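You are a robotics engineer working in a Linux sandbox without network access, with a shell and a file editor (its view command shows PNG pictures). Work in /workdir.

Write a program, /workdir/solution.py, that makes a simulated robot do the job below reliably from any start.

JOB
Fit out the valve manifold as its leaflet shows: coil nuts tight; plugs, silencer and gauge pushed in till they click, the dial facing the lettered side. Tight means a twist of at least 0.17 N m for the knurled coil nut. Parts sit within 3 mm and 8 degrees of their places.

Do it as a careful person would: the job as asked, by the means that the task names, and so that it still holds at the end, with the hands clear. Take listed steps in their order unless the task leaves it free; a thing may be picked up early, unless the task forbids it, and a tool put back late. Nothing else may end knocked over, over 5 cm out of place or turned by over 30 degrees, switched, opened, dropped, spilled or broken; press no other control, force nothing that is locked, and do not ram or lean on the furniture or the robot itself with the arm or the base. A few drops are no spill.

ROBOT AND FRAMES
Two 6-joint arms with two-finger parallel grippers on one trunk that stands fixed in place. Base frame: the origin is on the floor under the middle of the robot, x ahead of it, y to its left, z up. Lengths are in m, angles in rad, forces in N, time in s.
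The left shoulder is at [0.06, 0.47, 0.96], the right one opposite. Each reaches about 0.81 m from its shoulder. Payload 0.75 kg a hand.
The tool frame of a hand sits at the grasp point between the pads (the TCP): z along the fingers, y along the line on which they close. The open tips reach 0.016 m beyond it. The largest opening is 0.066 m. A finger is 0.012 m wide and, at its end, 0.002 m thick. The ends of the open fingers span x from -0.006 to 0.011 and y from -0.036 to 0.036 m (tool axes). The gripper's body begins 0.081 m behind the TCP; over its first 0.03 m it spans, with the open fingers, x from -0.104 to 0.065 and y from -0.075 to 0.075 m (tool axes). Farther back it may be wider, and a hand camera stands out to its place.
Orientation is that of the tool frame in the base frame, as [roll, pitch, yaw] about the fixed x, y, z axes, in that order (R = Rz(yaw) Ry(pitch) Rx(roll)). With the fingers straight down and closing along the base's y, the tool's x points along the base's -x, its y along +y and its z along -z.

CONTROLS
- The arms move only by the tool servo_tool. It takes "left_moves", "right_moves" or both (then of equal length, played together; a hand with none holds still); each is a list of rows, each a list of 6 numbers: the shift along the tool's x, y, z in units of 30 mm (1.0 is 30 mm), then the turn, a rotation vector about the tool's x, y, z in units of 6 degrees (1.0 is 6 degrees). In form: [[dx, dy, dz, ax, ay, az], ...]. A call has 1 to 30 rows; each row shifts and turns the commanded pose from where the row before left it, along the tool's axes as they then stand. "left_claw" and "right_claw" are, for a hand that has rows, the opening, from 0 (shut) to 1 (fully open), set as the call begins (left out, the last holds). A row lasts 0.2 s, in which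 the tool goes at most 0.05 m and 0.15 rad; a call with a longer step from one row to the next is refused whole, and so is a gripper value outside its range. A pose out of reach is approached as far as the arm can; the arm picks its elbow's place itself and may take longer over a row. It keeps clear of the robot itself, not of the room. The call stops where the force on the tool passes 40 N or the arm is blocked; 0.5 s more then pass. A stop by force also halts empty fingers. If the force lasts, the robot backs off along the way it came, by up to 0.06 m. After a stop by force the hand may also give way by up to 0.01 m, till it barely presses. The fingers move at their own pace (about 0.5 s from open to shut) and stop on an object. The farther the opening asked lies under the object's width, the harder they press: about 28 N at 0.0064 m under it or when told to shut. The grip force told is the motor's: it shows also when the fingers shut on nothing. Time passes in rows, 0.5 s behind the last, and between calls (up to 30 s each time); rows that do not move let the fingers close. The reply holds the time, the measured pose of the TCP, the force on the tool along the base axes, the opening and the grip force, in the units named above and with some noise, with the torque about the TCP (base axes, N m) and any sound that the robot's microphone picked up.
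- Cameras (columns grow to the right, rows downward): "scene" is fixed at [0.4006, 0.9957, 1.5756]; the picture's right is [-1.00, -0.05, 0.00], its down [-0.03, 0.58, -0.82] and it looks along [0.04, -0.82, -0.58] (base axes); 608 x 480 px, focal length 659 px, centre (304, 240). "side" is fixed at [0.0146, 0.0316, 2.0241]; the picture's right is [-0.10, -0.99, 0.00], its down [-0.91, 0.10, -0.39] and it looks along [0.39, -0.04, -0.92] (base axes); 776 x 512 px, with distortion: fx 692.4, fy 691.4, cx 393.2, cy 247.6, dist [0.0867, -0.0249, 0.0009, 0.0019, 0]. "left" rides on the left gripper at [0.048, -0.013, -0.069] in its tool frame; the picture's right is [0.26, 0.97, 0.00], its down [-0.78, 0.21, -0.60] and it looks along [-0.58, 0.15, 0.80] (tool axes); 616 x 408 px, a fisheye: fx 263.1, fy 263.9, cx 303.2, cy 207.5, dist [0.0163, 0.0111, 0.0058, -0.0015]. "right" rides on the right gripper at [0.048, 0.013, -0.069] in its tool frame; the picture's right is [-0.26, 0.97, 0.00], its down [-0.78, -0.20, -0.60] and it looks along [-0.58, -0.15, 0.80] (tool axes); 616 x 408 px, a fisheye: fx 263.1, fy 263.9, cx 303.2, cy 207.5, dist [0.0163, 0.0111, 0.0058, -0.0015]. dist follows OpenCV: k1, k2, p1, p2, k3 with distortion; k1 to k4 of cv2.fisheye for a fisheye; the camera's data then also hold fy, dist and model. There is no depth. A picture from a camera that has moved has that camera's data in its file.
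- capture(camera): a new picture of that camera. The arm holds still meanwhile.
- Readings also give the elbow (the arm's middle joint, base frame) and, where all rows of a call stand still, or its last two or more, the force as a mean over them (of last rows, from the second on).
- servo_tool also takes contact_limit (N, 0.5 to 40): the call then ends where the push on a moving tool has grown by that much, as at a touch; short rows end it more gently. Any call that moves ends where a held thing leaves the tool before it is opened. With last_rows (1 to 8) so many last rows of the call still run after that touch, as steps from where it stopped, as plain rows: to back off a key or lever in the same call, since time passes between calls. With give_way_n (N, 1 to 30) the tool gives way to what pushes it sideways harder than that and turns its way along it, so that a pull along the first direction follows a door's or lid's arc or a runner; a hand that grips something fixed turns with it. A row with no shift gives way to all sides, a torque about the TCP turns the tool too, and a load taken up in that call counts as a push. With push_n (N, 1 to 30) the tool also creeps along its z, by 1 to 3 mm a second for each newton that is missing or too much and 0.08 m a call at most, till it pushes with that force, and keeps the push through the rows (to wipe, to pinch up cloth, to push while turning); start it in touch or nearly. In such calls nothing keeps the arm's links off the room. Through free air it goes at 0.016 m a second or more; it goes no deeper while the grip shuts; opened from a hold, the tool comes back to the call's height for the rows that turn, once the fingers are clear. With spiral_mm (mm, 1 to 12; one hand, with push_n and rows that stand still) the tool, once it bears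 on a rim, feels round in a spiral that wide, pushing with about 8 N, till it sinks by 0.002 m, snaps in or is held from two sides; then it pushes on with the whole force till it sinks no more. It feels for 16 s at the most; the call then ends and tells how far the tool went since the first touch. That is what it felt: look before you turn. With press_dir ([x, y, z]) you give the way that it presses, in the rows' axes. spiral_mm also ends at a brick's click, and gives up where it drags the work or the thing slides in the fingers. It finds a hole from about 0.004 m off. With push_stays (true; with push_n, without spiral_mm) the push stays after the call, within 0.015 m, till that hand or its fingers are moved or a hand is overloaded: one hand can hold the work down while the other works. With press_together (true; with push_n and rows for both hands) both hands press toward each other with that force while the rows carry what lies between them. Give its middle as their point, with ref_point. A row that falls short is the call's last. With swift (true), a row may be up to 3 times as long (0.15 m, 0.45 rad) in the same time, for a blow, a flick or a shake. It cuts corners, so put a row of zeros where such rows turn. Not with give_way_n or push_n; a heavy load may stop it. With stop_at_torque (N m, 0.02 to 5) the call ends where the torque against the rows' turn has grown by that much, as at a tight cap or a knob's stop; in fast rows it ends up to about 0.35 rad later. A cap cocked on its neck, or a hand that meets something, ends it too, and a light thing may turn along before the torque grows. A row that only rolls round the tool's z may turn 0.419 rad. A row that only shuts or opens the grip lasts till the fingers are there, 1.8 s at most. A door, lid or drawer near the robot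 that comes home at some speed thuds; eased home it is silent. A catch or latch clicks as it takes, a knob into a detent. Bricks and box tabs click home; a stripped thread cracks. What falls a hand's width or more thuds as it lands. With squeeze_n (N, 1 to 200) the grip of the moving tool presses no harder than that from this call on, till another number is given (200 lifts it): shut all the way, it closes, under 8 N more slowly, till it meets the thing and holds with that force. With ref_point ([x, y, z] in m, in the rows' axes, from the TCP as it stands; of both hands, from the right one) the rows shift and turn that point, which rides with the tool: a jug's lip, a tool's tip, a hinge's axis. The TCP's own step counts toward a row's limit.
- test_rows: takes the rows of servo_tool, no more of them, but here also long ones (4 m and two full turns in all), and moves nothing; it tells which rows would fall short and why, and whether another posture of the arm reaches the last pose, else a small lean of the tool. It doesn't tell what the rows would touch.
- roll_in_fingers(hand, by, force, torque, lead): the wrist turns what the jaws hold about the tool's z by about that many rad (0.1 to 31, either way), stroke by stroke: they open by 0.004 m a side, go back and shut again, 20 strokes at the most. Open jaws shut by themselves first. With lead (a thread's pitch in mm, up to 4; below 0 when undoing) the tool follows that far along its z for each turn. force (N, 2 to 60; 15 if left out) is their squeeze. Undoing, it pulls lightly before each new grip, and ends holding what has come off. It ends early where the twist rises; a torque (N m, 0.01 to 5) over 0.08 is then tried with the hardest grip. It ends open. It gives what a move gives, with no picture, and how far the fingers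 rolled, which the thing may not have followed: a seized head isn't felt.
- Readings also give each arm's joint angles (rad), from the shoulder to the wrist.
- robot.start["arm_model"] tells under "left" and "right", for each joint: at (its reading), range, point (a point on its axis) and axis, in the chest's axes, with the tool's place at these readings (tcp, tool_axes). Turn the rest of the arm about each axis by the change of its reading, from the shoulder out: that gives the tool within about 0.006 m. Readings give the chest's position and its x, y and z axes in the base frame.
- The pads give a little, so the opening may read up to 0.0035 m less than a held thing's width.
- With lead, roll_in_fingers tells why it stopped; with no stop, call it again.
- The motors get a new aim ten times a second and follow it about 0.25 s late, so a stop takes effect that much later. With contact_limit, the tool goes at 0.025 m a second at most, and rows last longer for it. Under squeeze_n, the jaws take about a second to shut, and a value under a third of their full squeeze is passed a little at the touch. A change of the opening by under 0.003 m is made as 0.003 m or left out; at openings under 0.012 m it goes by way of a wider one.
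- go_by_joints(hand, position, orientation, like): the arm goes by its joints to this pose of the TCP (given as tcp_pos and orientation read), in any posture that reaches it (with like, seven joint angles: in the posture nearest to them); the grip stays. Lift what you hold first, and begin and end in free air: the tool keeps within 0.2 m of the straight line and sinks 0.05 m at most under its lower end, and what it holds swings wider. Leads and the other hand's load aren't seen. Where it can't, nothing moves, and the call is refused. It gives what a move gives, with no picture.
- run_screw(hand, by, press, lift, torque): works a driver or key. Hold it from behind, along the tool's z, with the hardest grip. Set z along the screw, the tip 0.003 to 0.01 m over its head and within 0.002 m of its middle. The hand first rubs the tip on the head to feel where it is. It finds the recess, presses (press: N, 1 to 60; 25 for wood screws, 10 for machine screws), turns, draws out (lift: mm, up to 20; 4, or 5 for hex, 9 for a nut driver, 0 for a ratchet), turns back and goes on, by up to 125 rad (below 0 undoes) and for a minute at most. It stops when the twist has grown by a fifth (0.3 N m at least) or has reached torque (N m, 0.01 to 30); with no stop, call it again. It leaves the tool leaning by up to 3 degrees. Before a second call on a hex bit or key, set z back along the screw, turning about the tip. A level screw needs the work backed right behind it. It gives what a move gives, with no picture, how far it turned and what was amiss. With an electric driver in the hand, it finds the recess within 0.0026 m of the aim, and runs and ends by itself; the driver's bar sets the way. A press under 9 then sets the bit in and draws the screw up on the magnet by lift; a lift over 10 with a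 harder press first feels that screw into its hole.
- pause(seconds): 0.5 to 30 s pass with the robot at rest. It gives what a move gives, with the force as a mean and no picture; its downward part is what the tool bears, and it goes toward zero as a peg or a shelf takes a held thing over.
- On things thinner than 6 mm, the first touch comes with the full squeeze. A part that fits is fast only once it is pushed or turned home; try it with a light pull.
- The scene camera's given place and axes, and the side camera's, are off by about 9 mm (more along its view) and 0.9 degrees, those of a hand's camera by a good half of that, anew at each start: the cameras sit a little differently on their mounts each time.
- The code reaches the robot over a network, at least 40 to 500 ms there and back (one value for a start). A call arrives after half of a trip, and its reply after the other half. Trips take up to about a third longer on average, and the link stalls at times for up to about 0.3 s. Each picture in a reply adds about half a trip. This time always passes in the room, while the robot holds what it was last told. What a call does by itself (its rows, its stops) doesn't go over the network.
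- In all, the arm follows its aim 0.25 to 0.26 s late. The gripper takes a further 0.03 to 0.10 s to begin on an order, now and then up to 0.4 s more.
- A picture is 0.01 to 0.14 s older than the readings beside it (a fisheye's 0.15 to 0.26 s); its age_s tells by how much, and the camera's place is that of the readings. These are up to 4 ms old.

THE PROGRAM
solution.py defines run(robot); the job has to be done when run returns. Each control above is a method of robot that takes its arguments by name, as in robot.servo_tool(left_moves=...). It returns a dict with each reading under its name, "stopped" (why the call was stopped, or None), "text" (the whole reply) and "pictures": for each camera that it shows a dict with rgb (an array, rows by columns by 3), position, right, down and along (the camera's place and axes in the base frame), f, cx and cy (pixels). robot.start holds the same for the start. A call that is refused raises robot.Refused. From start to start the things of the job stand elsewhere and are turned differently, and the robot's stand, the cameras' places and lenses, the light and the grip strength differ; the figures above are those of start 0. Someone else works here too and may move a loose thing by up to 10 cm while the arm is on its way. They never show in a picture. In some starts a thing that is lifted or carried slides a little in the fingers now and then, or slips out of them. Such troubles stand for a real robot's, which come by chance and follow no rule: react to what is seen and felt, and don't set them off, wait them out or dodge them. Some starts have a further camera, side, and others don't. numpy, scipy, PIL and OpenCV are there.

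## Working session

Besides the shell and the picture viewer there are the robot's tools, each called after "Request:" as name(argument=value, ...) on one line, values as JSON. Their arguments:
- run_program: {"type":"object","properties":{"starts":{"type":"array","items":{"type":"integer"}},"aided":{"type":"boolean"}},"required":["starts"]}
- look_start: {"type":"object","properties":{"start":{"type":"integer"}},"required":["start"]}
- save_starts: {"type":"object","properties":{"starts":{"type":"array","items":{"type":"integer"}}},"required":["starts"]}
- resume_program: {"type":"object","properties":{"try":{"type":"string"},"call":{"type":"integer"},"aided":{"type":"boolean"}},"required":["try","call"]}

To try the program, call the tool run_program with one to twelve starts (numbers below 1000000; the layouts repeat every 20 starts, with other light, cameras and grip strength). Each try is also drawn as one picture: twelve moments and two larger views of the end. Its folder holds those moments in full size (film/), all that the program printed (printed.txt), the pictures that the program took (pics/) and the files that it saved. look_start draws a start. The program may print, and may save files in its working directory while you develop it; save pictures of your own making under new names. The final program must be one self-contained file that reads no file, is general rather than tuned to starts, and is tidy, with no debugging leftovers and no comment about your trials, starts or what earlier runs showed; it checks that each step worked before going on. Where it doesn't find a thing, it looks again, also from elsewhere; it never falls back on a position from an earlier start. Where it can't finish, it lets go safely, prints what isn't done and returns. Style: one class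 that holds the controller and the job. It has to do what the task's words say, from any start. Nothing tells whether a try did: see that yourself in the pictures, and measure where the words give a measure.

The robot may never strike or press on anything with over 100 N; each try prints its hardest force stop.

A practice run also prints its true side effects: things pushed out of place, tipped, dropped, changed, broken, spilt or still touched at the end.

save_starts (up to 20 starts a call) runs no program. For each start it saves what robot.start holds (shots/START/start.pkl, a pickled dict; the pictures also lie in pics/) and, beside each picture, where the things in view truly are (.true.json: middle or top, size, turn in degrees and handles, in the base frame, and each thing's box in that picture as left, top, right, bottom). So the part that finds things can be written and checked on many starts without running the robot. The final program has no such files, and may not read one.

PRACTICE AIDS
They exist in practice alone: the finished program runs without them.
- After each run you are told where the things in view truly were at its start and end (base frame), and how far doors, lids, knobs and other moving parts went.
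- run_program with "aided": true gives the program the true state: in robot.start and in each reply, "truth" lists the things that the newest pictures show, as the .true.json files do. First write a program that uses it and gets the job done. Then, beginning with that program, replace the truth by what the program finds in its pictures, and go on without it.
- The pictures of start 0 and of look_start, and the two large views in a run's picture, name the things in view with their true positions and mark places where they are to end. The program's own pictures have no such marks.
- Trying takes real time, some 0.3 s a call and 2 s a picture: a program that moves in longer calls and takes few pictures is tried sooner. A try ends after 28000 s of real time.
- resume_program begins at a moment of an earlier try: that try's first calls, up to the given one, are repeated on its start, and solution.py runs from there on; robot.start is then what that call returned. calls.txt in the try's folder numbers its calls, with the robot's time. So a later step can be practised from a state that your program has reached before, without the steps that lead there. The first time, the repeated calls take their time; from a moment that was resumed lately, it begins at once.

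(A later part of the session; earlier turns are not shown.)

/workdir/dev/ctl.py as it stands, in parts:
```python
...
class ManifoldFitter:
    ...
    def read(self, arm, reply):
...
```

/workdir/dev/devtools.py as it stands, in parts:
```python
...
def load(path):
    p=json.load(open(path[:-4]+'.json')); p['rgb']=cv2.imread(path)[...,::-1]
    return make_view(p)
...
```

```bash
cd /workdir/dev; sed -n 690,720p ../runs/033_start45/printed.txt | cut -c1-170; echo; sed -n '/CHECKPOINT silencerinportR/,750p' ../runs/033_start40/printed.txt | grep -v "^absorb" | cut -c1-170 | head -90
```

```text
 #380[820] r servo 3  p [ 400.4 -127.2  840.3] F [1 2 3] w 15.4 g 33 Tz 0.07 
   at [ 2.01  2.05 17.66]
fit095 held silencer sup 0.89 1.0 104 [ 400.18 -126.9   816.89] [ 0.3  -0.07 16.5 ]
   held change [-0.05 -0.02 -0.05  0.01  0.15  0.  ]
fit096 manifold sup 0.86  434 [426.89 -62.43 747.05] [-0.12 -0.17  1.3 ]
absorb 0.34 [-5.67 -2.14  3.64  6.09 -6.62 28.7 ] [427.   -62.21 747.03  22.21]
   line [ 1.95  2.08 17.48]
 #382[822] r servo 2  p [ 398.7 -129.9  837.2] F [10  9 -3] w 15.4 g 33 Tz -0.01 
   at [ 0.16 -0.83 14.36]
 #383[828] r servo 10 push_n=22.00 spiral_mm=3.50 p [ 398.7 -128.9  822.2] F [-2 -2  3] w 15.4 g 33 Tz 0.00 stopped in row 10 (right hand): it sank and bears again, or is
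 #384[829] r servo 2 claw=0.48 p [ 399.  -129.2  822.2] F [-1 -1  1] w 31.5 g 0 Tz 0.00 
 #385[831] r servo 5  p [ 398.9 -128.4  867.6] F [ 0  1 -6] w 31.5 g 0 Tz 0.00 
fit097 manifold sup 0.81  515 [426.46 -62.39 746.67] [-0.21 -0.1   1.23]
absorb 0.77 [-5.71 -1.83  3.14  6.22 -6.51 28.68] [427.02 -62.13 746.99  22.11]
fit098 seated silencer sup 0.8 0.97 152 [ 397.53 -128.68  800.49] [-0.17 -0.16 -1.45]
SEATED silencer in port R [-0.33  0.06  1.34  0.03 -0.06 -2.68]
CHECKPOINT silencerinportR call 386 clock 5438
plan True 1.41 [0.   0.   0.04 0.   3.14 0.  ] [ 0.59 -0.21  0.77]
 #387[836] r servo 14 claw=0.81 p [ 593.3 -214.4  857.5] F [-1  0 -3] w 53.6 g 0 Tz -0.01 
fit099 gauge sup 0.87 0.97 118 [ 593.32 -213.13  768.25] [ 0.03  0.15 -0.03]
 #389[840] r servo 12  p [ 592.2 -212.8  801.1] F [3 1 5] w 53.6 g 0 Tz 0.02 
fit100 gauge sup 0.92 0.98 118 [ 593.19 -212.71  768.63] [ 0.06 -0.19  0.04]
   pick miss [ 0.88 -0.02  7.09  0.12  0.86  0.07]
fitting the gauge in port P: the fingers didn't get round the gauge
 #391[842] r servo 2 claw=1.00 p [ 591.6 -213.1  799.5] F [-14  -7   0] w 65.5 g 0 Tz 0.02 
 #392[844] r servo 5  p [ 591.2 -212.8  842.9] F [ 2  1 -5] w 65.5 g 0 Tz 0.01 
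plan True 1.4 [0.   0.   0.04 0.   3.14 0.  ] [ 0.59 -0.21  0.77]
fitting the gauge in port P: a place is out of the right arm's reach
 #393[845] r servo 2 claw=1.00 p [ 591.3 -212.5  844.1] F [ 2  2 -6] w 65.5 g 0 Tz 0.02 
fitting the gauge in port P: a place is out of the right arm's reach
 #394[846] r servo 2 claw=1.00 p [ 591.5 -212.2  844.9] F [ 4  2 -6] w 65.5 g 0 Tz 0.01 

CHECKPOINT silencerinportR call 362 clock 5416
plan True 1.5 [0.   0.   0.04 0.   3.14 0.  ] [ 0.59 -0.21  0.77]
 #363[801] r servo 13 claw=0.81 p [ 589.8 -211.4  851.1] F [24 12  0] w 53.5 g 0 Tz 0.00 
fit097 gauge sup 0.85 0.97 118 [ 590.31 -211.81  766.28] [-0.06  0.46  0.28]
 #365[805] r servo 11  p [ 589.2 -212.6  803.3] F [-10  -3   2] w 53.5 g 0 Tz 0.02 
fit098 gauge sup 0.92 0.97 118 [ 590.22 -211.62  766.83] [-0.06  0.25  0.19]
   pick miss [ 1.13 -0.99  3.09 -0.01  0.54 -0.13]
 #367[807] r servo 4 claw=0.00 p [ 589.5 -212.2  802.7] F [14  6 10] w 38.6 g 33 Tz -0.02 
 #368[809] r servo 5  p [ 588.8 -212.6  845.8] F [-2  1 -8] w 38.6 g 33 Tz -0.01 
 #369[813] r servo 16  p [396.3   5.  885.3] F [6 8 3] w 38.6 g 33 Tz 0.00 
fit099 held gauge sup 0.75 0.98 118 [398.1    4.72 849.18] [-0.35 -0.88  1.03]
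   held change [ 0.38 -0.08 -0.28  0.07 -0.   -0.05]
fit100 manifold sup 0.87  434 [428.36 -60.06 747.18] [ 0.03 -0.44  0.97]
   line [ 1.27 -0.68 49.9 ]
 #371[817] r servo 8  p [395.8   3.8 859.4] F [4 6 3] w 38.6 g 33 Tz 0.00 
   at [ 0.25 -1.88 24.1 ]
fit101 held gauge sup 0.91 0.97 118 [397.28   3.55 823.21] [-0.3  -0.44  0.81]
   held change [ 0.13 -0.05  0.03 -0.06 -0.2  -0.04]
fit102 manifold sup 0.83  411 [428.33 -60.04 746.94] [-0.01 -0.51  1.  ]
   line [ 0.58 -1.88 24.25]
 #373[819] r servo 3  p [395.5   5.7 855.4] F [-13 -20  -1] w 38.6 g 33 Tz -0.04 
   at [-0.08  0.36 20.45]
 #374[826] r servo 10 push_n=18.00 spiral_mm=3.50 p [404.1   9.9 831.5] F [0 0 2] w 35.9 g 33 Tz -0.01 stopped in row 10 (right hand): it sank and bears again, or is held
 #375[829] r servo 10 push_n=14.00 p [405.9  10.2 830.1] F [ 4  5 20] w 35.9 g 33 Tz 0.13 
 #376[830] r servo 3  p [405.8  10.1 830.2] F [2 4 5] w 35.9 g 33 Tz 0.05 
   felt [11.88  6.43 -4.68]
 #377[832] r servo 5  p [394.6   6.6 843.8] F [2 3 2] w 35.7 g 34 Tz 0.02 
   at [-1.06  0.99  8.86]
 #378[833] r servo 2 claw=0.78 p [394.4   6.8 843.7] F [-10 -14   0] w 51.8 g 0 Tz -0.01 
 #379[835] r servo 5  p [395.4   8.5 890.1] F [-14 -19  -2] w 51.8 g 0 Tz 0.01 
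fit103 manifold sup 0.75  544 [428.29 -59.18 747.07] [ 0.09 -0.32  0.99]
fit104 seated gauge sup 0.02 0.06 75 [396.67   5.94 807.97] [   3.21    1.15 -112.57]
SEATED gauge in port P [  -0.21   -0.29    8.85    2.87    1.24 -113.59]
 #381[840] r servo 13 claw=1.00 p [ 376.8 -113.1  894. ] F [ 9 10 -2] w 65.8 g 0 Tz -0.10 
fit105 manifold sup 0.81  606 [427.85 -59.7  745.92] [-0.38 -0.53  0.88]
fit106 seated gauge sup 0.11 0.3 22 [396.22   6.02 794.32] [  0.38  -0.87 -56.6 ]
SEATED gauge in port P [ -0.07  -0.06  -3.2    0.45  -0.23 -57.44]
 #383[844] r servo 9 claw=1.00 p [351.5 -72.2 917.5] F [ -4 -12  -2] w 65.8 g 0 Tz 0.08 
fit107 manifold sup 0.8  611 [428.78 -60.22 745.69] [ 0.06 -0.97  0.98]
fit108 seated gauge sup 0.11 0.35 70 [396.96   4.96 781.12] [ -0.35  -2.21 140.39]
SEATED gauge in port P [ -0.19  -0.35 -16.21   0.77  -1.71 139.4 ]
 #385[848] r servo 9 claw=1.00 p [343.7 -67.8 934.5] F [-1 -1 -6] w 65.8 g 0 Tz 0.03 
spot gauge [ 368.24 -139.37  765.42] 0.01 0.31 0.57 70
spot gauge [ 410.26 -138.77  765.48] 0.03 0.46 0.55 34
spot gauge [ 357.17 -104.48  765.23] 0.05 0.19 0.52 70
spot gauge [355.19 -42.52 765.5 ] 0.03 0.23 0.59 70
spot gauge [632.89 125.92 765.5 ] 0.0 0.3 0.48 87
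spot gauge [ 410.41 -155.37  765.19] 0.11 0.19 0.51 82
 #387[858] r servo 7 claw=1.00 p [ 372.8 -149.6  855.8] F [2 2 5] w 65.8 g 0 Tz -0.08 
fit109 gauge sup 0.31 0.36 64 [ 415.2  -158.35  756.46] [ 49.62 -47.24 -80.86]
spot gauge [ 415.2  -158.35  756.46] 62.15 0.31 0.36 64
fit110 gauge sup 0.57 0.62 59 [ 446.36 -158.36  761.25] [ 49.08 -43.22 -83.16]
spot gauge [ 446.36 -158.36  761.25] 59.08 0.57 0.62 59
 #389[869] r servo 9 claw=1.00 p [369.3 -92.1 854.2] F [0 0 3] w 65.8 g 0 Tz -0.04 
fit111 gauge sup 0.59 0.62 61 [383.99 -78.93 752.76] [65.27 -5.72  4.4 ]
spot gauge [383.99 -78.93 752.76] 65.51 0.59 0.62 61
fit112 gauge sup 0.09 0.3 104 [ 335.02 -100.24  758.44] [-117.76  -16.03 -120.3 ]
spot gauge [ 335.02 -100.24  758.44] 88.79 0.09 0.3 104
 #391[880] r servo 10 claw=1.00 p [367.  -32.1 855.4] F [2 3 4] w 65.8 g 0 Tz -0.02 
fit113 gauge sup 0.34 0.72 24 [392.11  12.35 757.1 ] [ 62.15 -72.81  65.88]
spot gauge [392.11  12.35 757.1 ] 88.76 0.34 0.72 24
fit114 gauge sup 0.21 0.72 27 [409.45 -17.95 757.27] [ 25.38 -87.75  27.05]
spot gauge [409.45 -17.95 757.27] 90.22 0.21 0.72 27
 #393[888] r servo 15 claw=1.00 p [ 469.4 -286.1  932.8] F [12  7  0] w 65.8 g 0 Tz 0.02 
spot gauge [ 396.97 -180.58  765.41] 0.02 0.36 0.71 41
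spot gauge [ 444.57 -181.02  765.37] 0.05 0.32 0.73 77
spot gauge [427.58  36.64 765.31] 0.0 0.0 0 0
spot gauge [ 434.42 -377.95  765.33] 0.02 0.23 0.58 42
spot gauge [ 369.32 -124.59  765.21] 0.68 0.74 0.77 42
plan True 5.34 [ 0.    0.    0.04  3.14 -0.    0.  ] [ 0.37 -0.12  0.77]
 #395[896] r servo 11 claw=0.81 p [ 369.5 -123.1  853.1] F [2 2 5] w 53.8 g 0 Tz 0.06 
fit115 gauge sup 0.19 0.35 70 [ 374.81 -132.69  765.35] [  -0.92    0.27 -179.12]
fitting the gauge in port P: the gauge isn't where it was
```

```bash
cd /workdir/dev; cat devtools.py | sed -n 1,61p; python3 - <<'E'
import cv2, numpy as np
d='/workdir/runs/033_start40/'
ims=[cv2.imread(d+'fit%03d.jpg'%i) for i in (101,104,106,108)]
ims=[cv2.resize(i,None,fx=.6,fy=.6,interpolation=cv2.INTER_AREA) for i in ims]
cv2.imwrite('/tmp/a.png',np.vstack([np.hstack(ims[:2]),np.hstack(ims[2:])]))
E
python3 - <<'E'
import pickle
L=pickle.load(open('/workdir/runs/033_start40/log.pkl','rb'))
for i in (374,375): print(L[i][2]['text'][:900]); print()
E
```

```text
from core import *
import json, pickle
np.set_printoptions(precision=2,suppress=True,linewidth=170)
def load(path):
    p=json.load(open(path[:-4]+'.json')); p['rgb']=cv2.imread(path)[...,::-1]
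    return make_view(p)
COL=[(255,255,0),(0,255,0),(0,255,255),(255,255,255),(255,0,255),(0,128,255)]
def draw(view,seens,sc=3,gain=1.0,rot=True,crop=None):
    im=cv2.resize(np.clip(view.rgb[...,::-1]*gain,0,255).astype(np.uint8),None,fx=sc,fy=sc,interpolation=cv2.INTER_CUBIC)
    for s in seens:
        for p,t in zip(s.pixels,s.tints):
            q=(p+0.5)*sc-0.5
            cv2.circle(im,(int(round(q[0]*16)),int(round(q[1]*16))),14,COL[t],-1,cv2.LINE_AA,4)
    if crop is not None:
        P=np.vstack([s.pixels for s in seens]); a=np.maximum(P.min(0)-crop,0); b=np.minimum(P.max(0)+crop,view.size)
        im=im[int(a[1]*sc):int(b[1]*sc),int(a[0]*sc):int(b[0]*sc)]
    return cv2.rotate(im,cv2.ROTATE_180) if rot and view.model=='fisheye' else im
def tile(ims,out,cols=2):
    H=max(i.shape[0] for i in ims);W=max(i.shape[1] for i in ims)
    ims=[cv2.copyMakeBorder(i,0,H-i.shape[0],0,W-i.shape[1],0) for i in ims]
    while len(ims)%cols: ims.append(ims[0]*0)
    cv2.imwrite(out,np.vstack([np.hstack(ims[i:i+cols]) for i in range(0,len(ims),cols)]))
def bundle(make,par,views,poses,free,reaches=(6,4,3,2,2),covers=None,verbose=True,posesig=None,extra=None):
    """joint fit of shape parameters and poses (object in camera frame)"""
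    par=dict(par); poses=list(poses); p0=list(poses)
    for reach in reaches:
        sh=make(par); n=len(free); N=n+6*len(views); H=np.zeros((N,N)); g=np.zeros(N); rs=[]
        E0=np.vstack([s.edges for s in sh]); dE=[]
        for k in free:
            for eps in (1e-3,-1e-3):
                E=np.vstack([s.edges for s in make({**par,k:par[k]+eps})])
                if len(E)==len(E0): break
            dE.append((E[:,:3]-E0[:,:3])/eps)
        from scipy.spatial import cKDTree
        tr=cKDTree(E0[:,:3])
        for i,(v,T) in enumerate(zip(views,poses)):
            s=outline(v,sh,T,covers[i] if covers else ()); off,w=match_edges(v,s,reach); idx=tr.query(s.points)[1]
            w=w*np.clip(1-(off/(reach+0.5))**2,0,1)**2/(1+(off/1.0)**2)
            J=np.zeros((len(off),N))
            for j in range(n): J[:,j]=np.sum((project(v,apply(T,s.points+dE[j][idx]*0.01))-s.pixels)*s.normals,1)/0.01
            for j in range(6):
                d=np.zeros(6);d[j]=1e-5
                J[:,n+6*i+j]=np.sum((project(v,apply(T@nudge(d),s.points))-s.pixels)*s.normals,1)/1e-5
            H+=J.T@(J*w[:,None]); g+=J.T@(w*off); rs.append((np.sqrt((w*off**2).sum()/w.sum()),np.mean((w>0.1)&(abs(off)<1))))
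            if posesig is not None:
                sl=slice(n+6*i,n+6*i+6); W=np.diag(1/np.array(posesig)**2); H[sl,sl]+=W; g[sl]-=W@step_of(inverse(p0[i])@T)
        H[np.arange(n),np.arange(n)]+=0.5
        d=np.linalg.solve(H+1e-3*np.eye(N),g)
        for j,k in enumerate(free): par[k]+=d[j]
        poses=[T@nudge(d[n+6*i:n+6*i+6]) for i,T in enumerate(poses)]
    if verbose: print(np.array(rs).T); print({k:round(float(par[k]),2) for k in free})
    return par,poses
def run_views(run):
    import glob
    d=glob.glob('/workdir/runs/%s*'%run)[0]
    log=pickle.load(open(d+'/log.pkl','rb')); f=open(d+'/views.pkl','rb'); out=[]
    while True:
        try: m=pickle.load(f)
        except EOFError: return out
        v=make_view(log[m['i']][2]['pictures'][m['arm']]); v.pose=m['pose']; v.meta=m
        v.covers=moved(finger_shape(m['opening']),m['mount']); out.append(v)
time: 826.2
left_tcp_pos: [0.361, 0.4217, 1.003]
left_orientation: [-3.138, 0.014, 3.103]
left_wrist_force: [0.2, -1.2, -1.1]
left_mean force: [-0.03, -0.02, 0.0]
left_wrist_torque: [0.0, -0.02, -0.01]
left_gripper_width: 0.0357
left_gripper_force: 0.1
left_joint angles: [0.159, -0.168, 0.0, 1.95, 0.002, 1.346, 0.119]
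left_elbow: [0.0688, 0.469, 1.2661]
right_tcp_pos: [0.4032, 0.0109, 0.8327]
right_orientation: [3.103, 0.024, -3.108]
right_wrist_force: [-0.5, 0.1, 2.4]
right_mean force: [1.38, 1.09, 12.08]
right_wrist_torque: [0.08, -0.14, -0.01]
right_gripper_width: 0.0359
right_gripper_force: 33.3
right_joint angles: [0.949, 0.998, 0.0, 0.707, 0.003, 1.391, 0.916]
right_elbow: [0.226, -0.239, 1.0721]
right joints allow a turn about the tool's z of: [2.094, -3.84]
the right tool went since the first touch: [0.0062, 0.0011, -0.0145]
chest position: [-0.0002, -0.0001, 0.9599]
chest axes: 

time: 828.9
left_tcp_pos: [0.3611, 0.4216, 1.003]
left_orientation: [-3.138, 0.014, 3.103]
left_wrist_force: [-0.1, -0.1, 0.2]
left_mean force: [-0.15, 0.18, 0.16]
left_wrist_torque: [-0.01, 0.01, -0.01]
left_gripper_width: 0.0357
left_gripper_force: 0.1
left_joint angles: [0.159, -0.168, 0.0, 1.95, 0.002, 1.346, 0.119]
left_elbow: [0.0688, 0.469, 1.2661]
right_tcp_pos: [0.4051, 0.0113, 0.8313]
right_orientation: [3.096, 0.035, -3.107]
right_wrist_force: [3.9, 4.6, 19.9]
right_mean force: [2.21, 2.8, 14.37]
right_wrist_torque: [-0.66, 0.28, 0.13]
right_gripper_width: 0.0359
right_gripper_force: 33.1
right_joint angles: [0.949, 0.995, 0.0, 0.719, 0.0, 1.37, 0.911]
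right_elbow: [0.225, -0.2389, 1.0741]
right joints allow a turn about the tool's z of: [2.094, -3.84]
chest position: [-0.0005, -0.0003, 0.9599]
chest axes: [[1.0, 0.0, 0.0004], [0.0, 1.0, 0.0003], [-0.0004, -0.0003, 1.0]]
```

View /tmp/a.png

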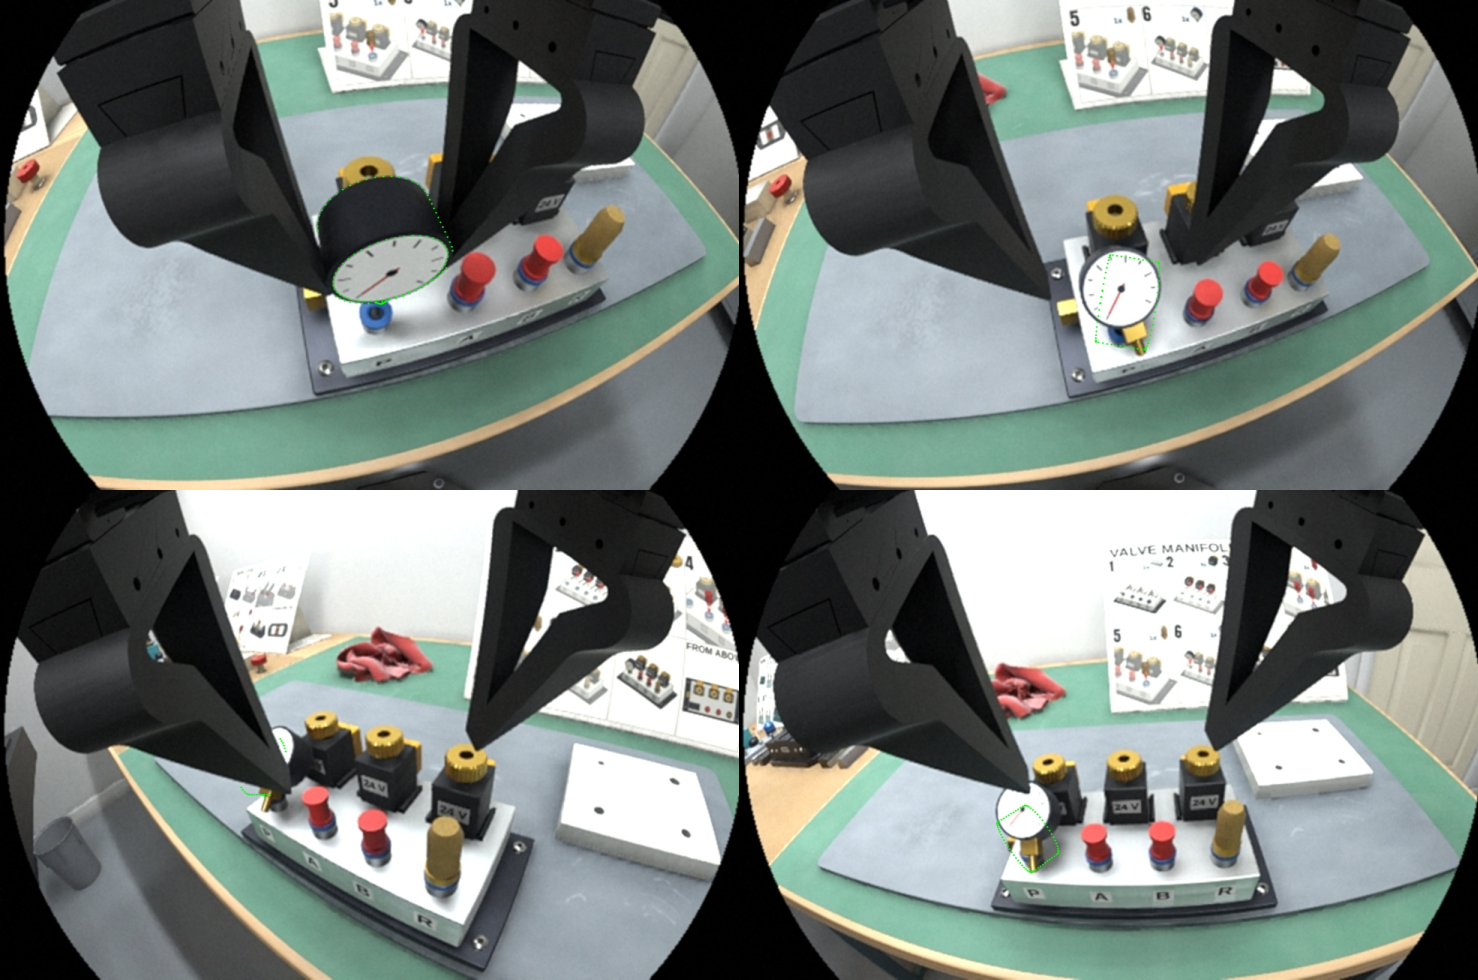

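```bash
cd /workdir/dev; cat > t9.py <<'E'
import pickle, glob, sys, re, numpy as np
np.set_printoptions(precision=1,suppress=True,linewidth=200)
for d in sorted(sum([glob.glob('/workdir/runs/%s*'%r) for r in sys.argv[1:]],[])):
    L=pickle.load(open(d+'/log.pkl','rb')); lines=open(d+'/printed.txt').read().split('\n')
    at={}
    last=None
    for l in lines:
        if l.startswith('   at '): last=l[6:]
        m=re.match(r' #(\d+)\[',l)
        if m: at[int(m.group(1))]=last
    for i,(n,kw,o) in enumerate(L):
        if 'spiral_mm' in kw and 'right_moves' in kw:
            p0=np.array(L[i-1][2]['right_tcp_pos'])*1000; p1=np.array(o['right_tcp_pos'])*1000
            w=o.get('the right tool went since the first touch')
            w=np.array(w)*1000 if w is not None else np.zeros(3)
            print(d[-11:],i,kw['push_n'],at[i],'total',p1-p0,'before',p1-p0-w,'after',w,o.get('heard'),'%.1f'%(o['time']-L[i-1][2]['time']),'dw %.1f'%((o['right_gripper_width']-L[i-1][2]['right_gripper_width'])*1000))
E
python3 t9.py 030 032 033
```

```text
030_start31 46 25 [ 0.73  0.19 20.28] total [ -0.4   0.6 -21.9] before [ -0.1   0.7 -12.4] after [-0.3 -0.1 -9.5] snap 5.9 dw -0.3
030_start31 63 25 [-0.42 -1.12 14.42] total [  0.3   2.  -15. ] before [ 0.9  2.3 -4.3] after [ -0.6  -0.3 -10.7] snap 8.1 dw 0.0
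030_start31 78 22 [-0.11 -0.7  18.52] total [  1.4   1.7 -21.2] before [ 0.7  0.  -7.1] after [  0.7   1.7 -14.1] snap 3.9 dw 0.0
030_start31 93 18 [ 0.27 -1.14 20.26] total [ -0.6   1.8 -21.1] before [ -0.    1.4 -19.2] after [-0.6  0.4 -1.9] snap 9.6 dw 0.0
032_start31 89 5 [ 0.54  0.95 19.75] total [ -1.    0.8 -19.3] before [ -0.2  -0.5 -18.6] after [-0.8  1.3 -0.7] None 18.9 dw 0.0
032_start31 115 25 [-0.94 -1.   18.22] total [  0.4   0.9 -17.8] before [ 0.9  1.2 -8.6] after [-0.5 -0.3 -9.2] snap 5.5 dw 0.0
032_start31 143 22 [ 0.45  0.13 20.  ] total [ -0.8   0.2 -23.3] before [ 2.   2.2 -8. ] after [ -2.8  -2.  -15.3] snap 14.9 dw 0.0
032_start31 171 18 [-0.83  0.48 18.9 ] total [  1.5   0.5 -20. ] before [ 0.9  0.6 -9.6] after [  0.6  -0.1 -10.4] snap 6.1 dw 0.0
033_start40 319 25 [-0.12  0.37 19.19] total [ 1.3  6.3 -9.6] before [ 3.4  5.8 -8.2] after [-2.1  0.5 -1.4] None 19.3 dw -0.2
033_start40 329 25 [-0.03  1.03 17.98] total [  1.   -0.8 -18.8] before [ 2.6  3.5 -7.4] after [ -1.6  -4.3 -11.4] snap 10.9 dw -0.1
033_start40 344 25 [ 0.66 -1.17 17.85] total [ -0.3   2.1 -17.4] before [ 0.1  1.3 -7.7] after [-0.4  0.8 -9.7] snap 4.4 dw -0.1
033_start40 359 22 [ 0.67  0.63 18.91] total [ -0.5   0.4 -21.5] before [ 2.   1.8 -5.8] after [ -2.5  -1.4 -15.7] snap 15.2 dw 0.0
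033_start40 374 18 [-0.08  0.36 20.45] total [  8.6   4.3 -24. ] before [ 2.4  3.2 -9.5] after [  6.2   1.1 -14.5] None 7.2 dw -2.7
033_start45 339 25 [-0.8  -0.35 16.76] total [ 3.  2. -9.] before [ 2.3  3.  -6.9] after [ 0.7 -1.  -2.1] None 18.9 dw -0.6
033_start45 347 25 [ 0.09  1.1  19.7 ] total [ -0.5  -1.4 -20.3] before [ 1.3  1.4 -8.2] after [ -1.8  -2.8 -12.1] snap 12.6 dw -0.2
033_start45 364 25 [ 0.19 -0.51 15.42] total [ -1.6   0.4 -12.1] before [-0.3  0.3 -1.8] after [ -1.3   0.1 -10.3] snap 5.5 dw 0.0
033_start45 383 22 [ 0.16 -0.83 14.36] total [  0.    1.1 -15. ] before [ 0.3  1.4 -2.6] after [ -0.3  -0.3 -12.4] snap 5.2 dw 0.0
033_start47 336 25 [ 0.55 -0.17 19.03] total [ -1.3   0.1 -17.5] before [ 1.9  2.5 -5.9] after [ -3.2  -2.4 -11.6] snap 8.4 dw -0.4
033_start47 353 25 [ 0.39 -0.03 15.75] total [ -1.   0. -14.] before [-0.5  0.3 -4.2] after [-0.5 -0.3 -9.8] snap 4.8 dw 0.0
033_start47 368 22 [ 0.42  0.08 18.08] total [  6.9   2.4 -10.6] before [ 5.5  4.2 -6.7] after [ 1.4 -1.8 -3.9] None 18.9 dw 0.0
033_start47 376 22 [ 1.02  0.15 20.41] total [ -3.5  -1.1 -13.7] before [ 0.6  1.2 -2.7] after [ -4.1  -2.3 -11. ] snap 11.8 dw 0.0
033_start47 391 18 [ 1.39 -0.37 18.79] total [  0.    0.9 -18.9] before [-0.6  0.6 -9.7] after [ 0.6  0.3 -9.2] snap 3.1 dw 0.0
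```

```bash
cd /workdir/dev; sed -n '/CHECKPOINT gaugeinportP/,$p' ../runs/033_start47/printed.txt | grep -v "^absorb\|^---" | sed 's/stops so far.*//' | cut -c1-150 | head -130
```

```text
CHECKPOINT gaugeinportP call 394 clock 5446
slide miss [-126.97  -25.37   -1.42    0.      0.     27.43]
 #395[830] r servo 19  p [ 356.4 -419.5  994. ] F [11  2  1] w 54.7 g 0 Tz 0.00 
 #396[831] l servo 2 claw=0.36 p [ 354.6  422.2 1000.7] F [ 5 -1  2] w 23.7 g 0 Tz -0.03 
 #397[836] l servo 20  p [363.1  45.  817. ] F [ 2 -2  5] w 23.7 g 0 Tz 0.09 
fit110 manifold sup 0.88  126 [429.2  -58.03 747.54] [-0.83 -1.    1.39]
slide miss [-127.13  -25.49   -1.11    0.      0.     27.82]
 #399[838] r servo 2 claw=0.36 p [ 354.4 -420.2  993.9] F [8 3 0] w 23.7 g 0 Tz 0.01 
 #400[842] r servo 16  p [ 370.4 -161.8  820.5] F [2 2 5] w 23.7 g 0 Tz 0.02 
fit111 manifold sup 0.9  160 [427.75 -55.35 746.89] [ 0.28 -0.74  1.45]
slide miss [-127.13  -25.5    -1.27    0.      0.     27.67]
 #402[844] l servo 5  p [373.3  33.  783.7] F [-6  9  3] w 23.7 g 0 Tz 0.06 
 #403[846] r servo 6  p [ 377.6 -148.   783.4] F [-7 -8  5] w 23.7 g 0 Tz 0.04 
 #404[848] l servo 6  p [379.5  35.2 784.3] F [-11   4   0] w 24.5 g 3 Tz -0.13 
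 #404[848] r servo 6  p [ 382.9 -146.7  785.3] F [-10  -6   3] w 24.2 g 1 Tz 0.13 
   miss [0. 0. 0.] pull [10.79  2.14  3.5 ]
   miss [0. 0. 0.] pull [10.79  2.14  3.5 ]
 #405[850] l servo 6  p [394.4  38.6 784.8] F [-23  10   4] w 25.0 g 5 Tz -0.32 
 #405[850] r servo 6  p [ 395.6 -140.5  784.8] F [-30 -15   8] w 25.4 g 5 Tz 0.40 
   miss [ 3.59  0.41 -0.55] pull [11.9   1.91  3.22]
   miss [ 5.13 -2.4   0.47] pull [12.51  1.59  3.73]
 #406[852] l servo 6  p [415.9  43.5 786. ] F [-23  12   5] w 25.0 g 4 Tz -0.31 
 #406[852] r servo 6  p [ 415.8 -137.1  785.9] F [-30 -16   8] w 25.1 g 5 Tz 0.40 
   miss [ 0.63 -0.7  -1.68] pull [12.18  1.59  2.66]
   miss [ 2.71 -2.11 -0.64] pull [13.34  1.05  3.18]
 #407[854] l servo 6  p [432.1  46.5 784.5] F [ 5 -6  0] w 23.7 g 0 Tz 0.03 stopped in row 6 (right hand): the force on the tool passed its limit at 4
 #407[854] r servo 6  p [ 430.3 -135.3  782.5] F [ 7  6 -2] w 22.7 g 0 Tz -0.04 stopped in row 6 (right hand): the force on the tool passed its limit 
 #408[855] l servo 3  p [431.1  47.1 783.3] F [  8 -10  -4] w 23.7 g 0 Tz -0.06  
 #408[855] r servo 3  p [ 429.2 -135.4  782.3] F [ 6  6 -4] w 22.7 g 0 Tz 0.02  
 #409[856] l servo 2 claw=0.55 p [430.8  47.1 782.9] F [ 7 -9 -3] w 35.5 g 0 Tz -0.02  
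 #410[858] l servo 2  p [416.7  56.4 825.9] F [ 8 -9 -5] w 35.5 g 0 Tz -0.02  
 #411[859] r servo 2 claw=0.55 p [ 428.9 -135.3  782.7] F [ 7  7 -4] w 35.8 g 0 Tz 0.05  
 #412[860] r servo 2  p [ 417.9 -144.5  825.3] F [ 8  9 -6] w 35.8 g 0 Tz 0.02  
 #413[861] l servo 2 claw=0.36 p [414.   59.3 825.7] F [ 1  0 -5] w 23.7 g 0 Tz -0.05  
fit112 manifold sup 0.79  117 [483.65 -49.01 745.03] [-0.04 -1.13  0.18]
slide miss [-72.24 -18.56  -1.58   0.     0.     4.87]
 #415[863] r servo 2 claw=0.36 p [ 416.2 -146.6  825.3] F [ 4  5 -5] w 23.8 g 0 Tz 0.03  
fit113 manifold sup 0.9  169 [481.48 -48.01 745.7 ] [-0.33 -0.63 -0.36]
slide miss [-73.5  -18.12  -1.56   0.     0.    -2.49]
 #417[866] l servo 7  p [431.2  39.8 781.9] F [-6  7  4] w 23.7 g 0 Tz 0.01  
 #418[868] r servo 6  p [ 428.8 -139.5  784.8] F [-7 -9  4] w 23.8 g 0 Tz -0.03  
 #419[869] l servo 6  p [435.6  41.6 782.3] F [-14   1   4] w 25.1 g 4 Tz -0.11  
 #419[869] r servo 6  p [ 434.3 -137.2  787.3] F [-12  -6   2] w 24.3 g 2 Tz 0.08  
   miss [0. 0. 0.] pull [10.69  2.61  3.5 ]
   miss [0. 0. 0.] pull [10.69  2.61  3.5 ]
 #420[871] l servo 6  p [456.2  48.5 783.8] F [-20  11   4] w 24.6 g 4 Tz -0.16  
 #420[871] r servo 6  p [ 450.6 -128.6  786.6] F [-27 -15   6] w 25.4 g 5 Tz 0.21  
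   miss [-2.25 -2.37 -1.48] pull [10.24  2.08  2.76]
   miss [ 2.16 -4.21  0.68] pull [11.1   1.41  3.84]
 #421[872] l servo 6  p [459.4  49.3 780.9] F [ 7 -6 -2] w 23.7 g 0 Tz 0.04 stopped in row 4 (right hand): the force on the tool passed its limit at 4
 #421[872] r servo 6  p [ 453.4 -129.7  783. ] F [ 8  6 -2] w 22.7 g 0 Tz -0.05 stopped in row 4 (right hand): the force on the tool passed its limit 
 #422[874] l servo 3  p [457.9  49.4 780.3] F [  9 -10  -5] w 23.7 g 0 Tz 0.04  
 #422[874] r servo 3  p [ 452.3 -129.6  782.7] F [ 6  6 -4] w 22.7 g 0 Tz 0.03  
 #423[875] l servo 2 claw=0.55 p [456.7  49.4 779.1] F [  9 -10  -4] w 35.5 g 0 Tz 0.00  
 #424[876] l servo 2  p [444.2  58.9 824.1] F [ 9 -9 -4] w 35.5 g 0 Tz -0.08  
 #425[877] r servo 2 claw=0.55 p [ 451.9 -129.4  783.3] F [ 8  7 -4] w 35.8 g 0 Tz 0.05  
 #426[878] r servo 2  p [ 442.  -137.6  827. ] F [ 9  9 -5] w 35.8 g 0 Tz -0.04  
 #427[879] l servo 2 claw=0.36 p [442.3  59.5 824.2] F [ 6 -5 -5] w 23.7 g 0 Tz -0.02  
fit114 manifold sup 0.83  127 [507.9  -43.93 745.47] [ 0.14 -1.42 -1.51]
slide miss [-47.85 -13.74  -1.82   0.     0.   -23.91]
 #429[881] r servo 2 claw=0.36 p [ 440.9 -139.1  826.9] F [ 6  7 -6] w 23.8 g 0 Tz 0.00  
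fit115 manifold sup 0.93  180 [506.33 -43.17 745.51] [-0.3  -0.51 -2.  ]
slide miss [-48.79 -13.28  -1.8    0.     0.   -30.33]
 #431[884] l servo 6  p [456.   46.4 780.3] F [-9  9  4] w 23.7 g 0 Tz -0.04  
 #432[886] r servo 6  p [ 450.5 -134.4  784.4] F [-8 -8  5] w 23.8 g 0 Tz -0.06  
 #433[888] l servo 6  p [462.9  48.5 781.9] F [-8 -2  2] w 25.0 g 4 Tz -0.11  
 #433[888] r servo 6  p [ 456.2 -132.1  787.3] F [-13  -6   1] w 24.3 g 2 Tz 0.08  
   miss [-0.  0.  0.] pull [10.62  2.86  3.5 ]
   miss [-0.  0.  0.] pull [10.62  2.86  3.5 ]
 #434[890] l servo 6  p [481.4  54.5 783.3] F [-22  10   2] w 24.8 g 4 Tz -0.19  
 #434[890] r servo 6  p [ 471.1 -123.2  786.9] F [-28 -14   3] w 25.4 g 5 Tz 0.19  
   miss [-3.22 -1.98 -1.39] pull [9.81 2.62 2.8 ]
   miss [ 2.31 -5.01  0.33] pull [10.97  1.49  3.67]
 #435[892] l servo 6  p [491.   56.5 784.1] F [ 7 -6  0] w 23.7 g 0 Tz -0.02 stopped in row 6 (right hand): the force on the tool passed its limit at 
 #435[892] r servo 6  p [ 482.1 -122.5  786.3] F [6 4 0] w 23.5 g 2 Tz 0.03 stopped in row 6 (right hand): the force on the tool passed its limit at 4
 #436[893] l servo 3  p [490.2  57.  783. ] F [ 6 -4 -4] w 23.7 g 0 Tz 0.06  
 #436[893] r servo 3  p [ 480.7 -123.3  785.2] F [ 7  5 -5] w 22.7 g 0 Tz 0.02  
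 #437[894] l servo 2 claw=0.55 p [490.2  57.  783.2] F [ 7 -6 -3] w 35.5 g 0 Tz 0.02  
 #438[895] l servo 2  p [479.4  66.9 825.6] F [ 10 -10  -5] w 35.5 g 0 Tz -0.02  
 #439[896] r servo 2 claw=0.55 p [ 479.7 -123.3  784.8] F [10  8 -3] w 35.8 g 0 Tz 0.04  
 #440[897] r servo 2  p [ 469.3 -131.9  826.7] F [11  8 -6] w 35.8 g 0 Tz 0.01  
 #441[899] l servo 2 claw=0.36 p [478.   67.7 825.5] F [ 6 -5 -5] w 23.7 g 0 Tz -0.01  
fit116 manifold sup 0.8  148 [534.99 -38.55 745.35] [-0.01 -1.38 -2.86]
slide miss [-20.82  -8.13  -1.98   0.     0.   -48.41]
 #443[902] r servo 2 claw=0.36 p [ 467.2 -133.2  826.2] F [11  9 -4] w 23.8 g 0 Tz 0.01  
fit117 manifold sup 0.94  180 [533.43 -38.41 745.21] [-0.28 -0.47 -3.26]
slide miss [-21.54  -8.05  -2.04   0.     0.   -52.92]
 #445[904] l servo 6  p [484.9  54.5 780.8] F [-8  8  4] w 23.7 g 0 Tz 0.02  
 #446[906] r servo 6  p [ 474.4 -126.5  783.3] F [-9 -9  3] w 23.8 g 0 Tz -0.08  
 #447[908] l servo 6  p [491.8  57.8 781.1] F [-10   1   0] w 24.6 g 3 Tz -0.05  
 #447[908] r servo 6  p [ 481.5 -123.9  787.4] F [-5 -1  2] w 24.3 g 2 Tz 0.07  
   miss [0. 0. 0.] pull [10.31  3.83  3.5 ]
   miss [0. 0. 0.] pull [10.31  3.83  3.5 ]
 #448[910] l servo 6  p [496.5  58.3 782.2] F [ 4 -4  0] w 23.7 g 0 Tz -0.06 stopped in row 6 (right hand): the force on the tool passed its limit at 
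 #448[910] r servo 6  p [ 484.9 -121.7  784.5] F [ 9  7 -2] w 22.6 g 0 Tz 0.00 stopped in row 6 (right hand): the force on the tool passed its limit a
 #449[911] l servo 3  p [494.4  58.7 780.3] F [ 7 -6 -3] w 23.7 g 0 Tz -0.01  
 #449[911] r servo 3  p [ 484.1 -121.7  783.8] F [ 9  7 -4] w 22.6 g 0 Tz 0.01  
 #450[912] l servo 2 claw=0.55 p [494.3  58.6 780.4] F [ 9 -6 -2] w 35.5 g 0 Tz -0.01  
 #451[913] l servo 2  p [483.3  68.6 822.4] F [ 10 -10  -5] w 35.5 g 0 Tz -0.02  
 #452[914] r servo 2 claw=0.55 p [ 484.1 -122.2  784.1] F [10  8 -3] w 35.5 g 0 Tz -0.04  
 #453[915] r servo 2  p [ 473.7 -129.8  826.8] F [11  9 -5] w 35.5 g 0 Tz 0.03  
 #454[916] l servo 2 claw=0.36 p [482.2  69.5 822.7] F [ 7 -7 -4] w 23.7 g 0 Tz 0.04  
fit118 manifold sup 0.76  151 [540.73 -36.33 745.91] [-0.06 -1.43 -3.96]
slide miss [-14.92  -6.05  -2.14   0.     0.   -66.73]
 #456[922] l servo 20  p [357.7 418.5 994.4] F [ 9 -3  0] w 23.7 g 0 Tz 0.03  
 #457[926] r servo 18  p [ 359.8 -420.5  995. ] F [10  3  0] w 35.5 g 0 Tz 0.04  
```

```bash
cd /workdir/dev; sed -n '/CHECKPOINT coilnut3/,/CHECKPOINT R/p' ../runs/033_start47/printed.txt | grep -v "^absorb\|^---" | sed 's/stops so far.*//' | cut -c1-150 | head -90
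```

```text
CHECKPOINT coilnut3 call 292 clock 5197
 #293[604] l servo 25  p [357.9 418.  997.6] F [10 -3  1] w 39.4 g 0 Tz 0.04 
 #294[605] l servo 2 claw=0.52 p [357.3 418.9 997.6] F [ 8 -2  1] w 34.4 g 0 Tz -0.02 
 #295[609] l servo 19  p [376.6 200.3 840. ] F [2 0 4] w 34.4 g 0 Tz -0.17 
fit069 manifold sup 0.73  536 [404.7  107.18 746.35] [-0.45 -0.4   0.03]
slide miss [-20.38 172.63  -0.22   0.     0.    -4.15]
 #297[611] r servo 2 claw=0.52 p [ 358.9 -422.9  998.7] F [-2 -1  0] w 33.4 g 0 Tz -0.01 
 #298[616] r servo 22  p [375.6  14.2 833.5] F [2 4 5] w 33.4 g 0 Tz 0.15 
fit070 manifold sup 0.83  575 [408.   109.99 746.1 ] [ 0.55 -0.64 -0.94]
slide miss [-21.17 172.07  -0.1    0.     0.    -8.01]
 #300[619] l servo 6  p [375.7 176.4 805.7] F [-6  4  4] w 34.4 g 0 Tz -0.15 
 #301[620] l servo 2 claw=0.00 p [374.  175.7 804.9] F [-11  11   9] w 14.7 g 33 Tz 0.28 
 #302[622] r servo 5  p [374.6  39.4 806.4] F [ -7 -12   4] w 33.4 g 0 Tz 0.20 
 #303[623] r servo 2 claw=0.00 p [375.1  40.2 806.3] F [ -4 -10   7] w 18.4 g 33 Tz 0.16 
 #304[625] l servo 6  p [374.2 175.1 805. ] F [-12  18   7] w 14.7 g 33 Tz 0.16 
 #304[625] r servo 6  p [374.9  39.8 806.3] F [  5  19 -11] w 18.4 g 33 Tz 0.15 
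   miss [0. 0. 0.] pull [ 1.2  -9.73  3.5 ]
   miss [0. 0. 0.] pull [ 1.2  -9.73  3.5 ]
 #305[626] l servo 6  p [376.5 157.3 805.2] F [-14  22   7] w 14.7 g 33 Tz 0.22 
 #305[626] r servo 6  p [378.4  21.3 807. ] F [11 24 -9] w 18.6 g 34 Tz 0.52 
   miss [-0.02 -1.36 -0.17] pull [  1.35 -10.38   3.41]
   miss [-1.15 -0.6  -0.76] pull [  0.83 -10.14   3.12]
 #306[628] l servo 6  p [379.3 137.1 805.4] F [-12  22   6] w 14.7 g 33 Tz 0.07 
 #306[628] r servo 6  p [381.3   1.4 807.5] F [ 7 21 -9] w 18.6 g 33 Tz 0.31 
   miss [-0.52 -0.23 -0.42] pull [  1.21 -10.43   3.29]
   miss [-1.6   0.13 -1.26] pull [  0.43 -10.27   2.87]
 #307[630] l servo 6  p [381.  118.7 805.2] F [-15  24   6] w 14.7 g 33 Tz 0.23 
 #307[630] r servo 6  p [382.9 -17.  807.8] F [12 23 -9] w 18.6 g 34 Tz 0.49 
   miss [ 0.08 -1.04 -0.2 ] pull [  1.36 -10.93   3.4 ]
   miss [-0.77 -0.62 -1.53] pull [  0.14 -10.65   2.73]
 #308[632] l servo 6  p [382.8  99.1 805.3] F [-11  23   8] w 14.7 g 33 Tz 0.12 
 #308[632] r servo 6  p [385.  -36.9 808.3] F [ 6 17 -7] w 18.6 g 33 Tz 0.16 
   miss [ 0.62 -0.52 -0.3 ] pull [  1.61 -11.25   3.35]
   miss [-0.47  0.19 -2.03] pull [  0.04 -10.62   2.48]
 #309[634] l servo 6  p [386.6  80.3 805.4] F [-15  26   7] w 14.7 g 33 Tz 0.40 
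 #309[634] r servo 6  p [388.6 -55.6 808.6] F [11 20 -8] w 18.6 g 33 Tz 0.38 
   miss [-0.88 -0.93 -0.41] pull [  1.46 -11.58   3.3 ]
   miss [-1.65 -0.32 -2.3 ] pull [ -0.47 -10.96   2.35]
 #310[636] l servo 6  p [388.5  60.8 805.3] F [-15  24   6] w 14.7 g 33 Tz 0.31 
 #310[636] r servo 6  p [390.1 -74.7 808.8] F [ 13  21 -10] w 18.6 g 33 Tz 0.29 
   miss [-0.52 -0.54 -0.3 ] pull [  1.38 -11.77   3.35]
   miss [-0.76 -0.34 -2.5 ] pull [ -0.74 -11.21   2.25]
 #311[638] l servo 6  p [389.9  41.3 805.5] F [-17  26   8] w 14.7 g 33 Tz 0.35 
 #311[638] r servo 6  p [392.  -93.8 808.9] F [12 20 -9] w 18.6 g 33 Tz 0.25 
   miss [ 0.33 -0.15 -0.46] pull [  1.49 -11.88   3.27]
   miss [-0.27 -0.36 -2.58] pull [ -0.86 -11.41   2.21]
 #312[640] l servo 6  p [393.1  21.5 805.2] F [-15  25   5] w 14.7 g 33 Tz 0.35 
 #312[640] r servo 6  p [ 394.4 -113.   809.3] F [12 19 -9] w 18.6 g 33 Tz 0.26 
   miss [-0.54  0.46 -0.17] pull [  1.29 -11.6    3.41]
   miss [-0.19 -0.34 -3.05] pull [ -0.96 -11.59   1.98]
 #313[642] l servo 6  p [394.9   3.  805.1] F [-17  24   7] w 14.7 g 33 Tz 0.21 
 #313[642] r servo 6  p [ 395.7 -130.7  809.4] F [ 16  22 -16] w 18.6 g 33 Tz 0.21 
   miss [-0.03 -0.15 -0.04] pull [  1.3  -11.67   3.48]
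   miss [ 0.83 -1.8  -3.16] pull [ -0.91 -12.31   1.92]
 #314[643] l servo 6  p [395.    2.3 805.3] F [-14  26   6] w 14.6 g 33 Tz 0.09 
 #314[643] r servo 6  p [ 395.9 -131.6  809.6] F [10 18 -8] w 18.6 g 33 Tz 0.24 
   miss [-0.12  0.46 -0.25] pull [  1.2  -11.44   3.38]
   miss [ 0.65 -0.9  -3.36] pull [ -0.81 -12.64   1.82]
 #315[645] l servo 3  p [395.    2.4 805.1] F [-1  4  4] w 14.6 g 33 Tz -0.30 
 #315[645] r servo 3  p [ 396.2 -131.5  809.5] F [8 3 0] w 18.6 g 33 Tz 0.42 
 #316[646] l servo 2 claw=0.55 p [395.8   3.1 805.3] F [-3  4  0] w 35.5 g 0 Tz -0.03 
 #317[647] l servo 2  p [398.3  25.3 836. ] F [  8 -10  -6] w 35.5 g 0 Tz 0.13 
 #318[648] r servo 2 claw=0.55 p [ 395.7 -130.8  809.4] F [ 6  3 -2] w 35.5 g 0 Tz 0.25 
 #319[649] r servo 2  p [ 392.6 -154.   842.8] F [ 8  7 -5] w 35.5 g 0 Tz -0.20 
 #320[650] l servo 2 claw=0.52 p [397.8  26.3 836.4] F [ 6 -7 -6] w 35.5 g 0 Tz 0.12 
fit071 manifold sup 0.74  533 [426.97 -59.82 746.54] [-0.68 -0.27  1.6 ]
slide miss [ 1.62  6.26 -0.39  0.    0.   27.7 ]
 #322[656] l servo 20  p [355.3 420.  995.5] F [ 2 -1 -7] w 35.5 g 0 Tz -0.03 
CHECKPOINT R call 322 clock 5263
```

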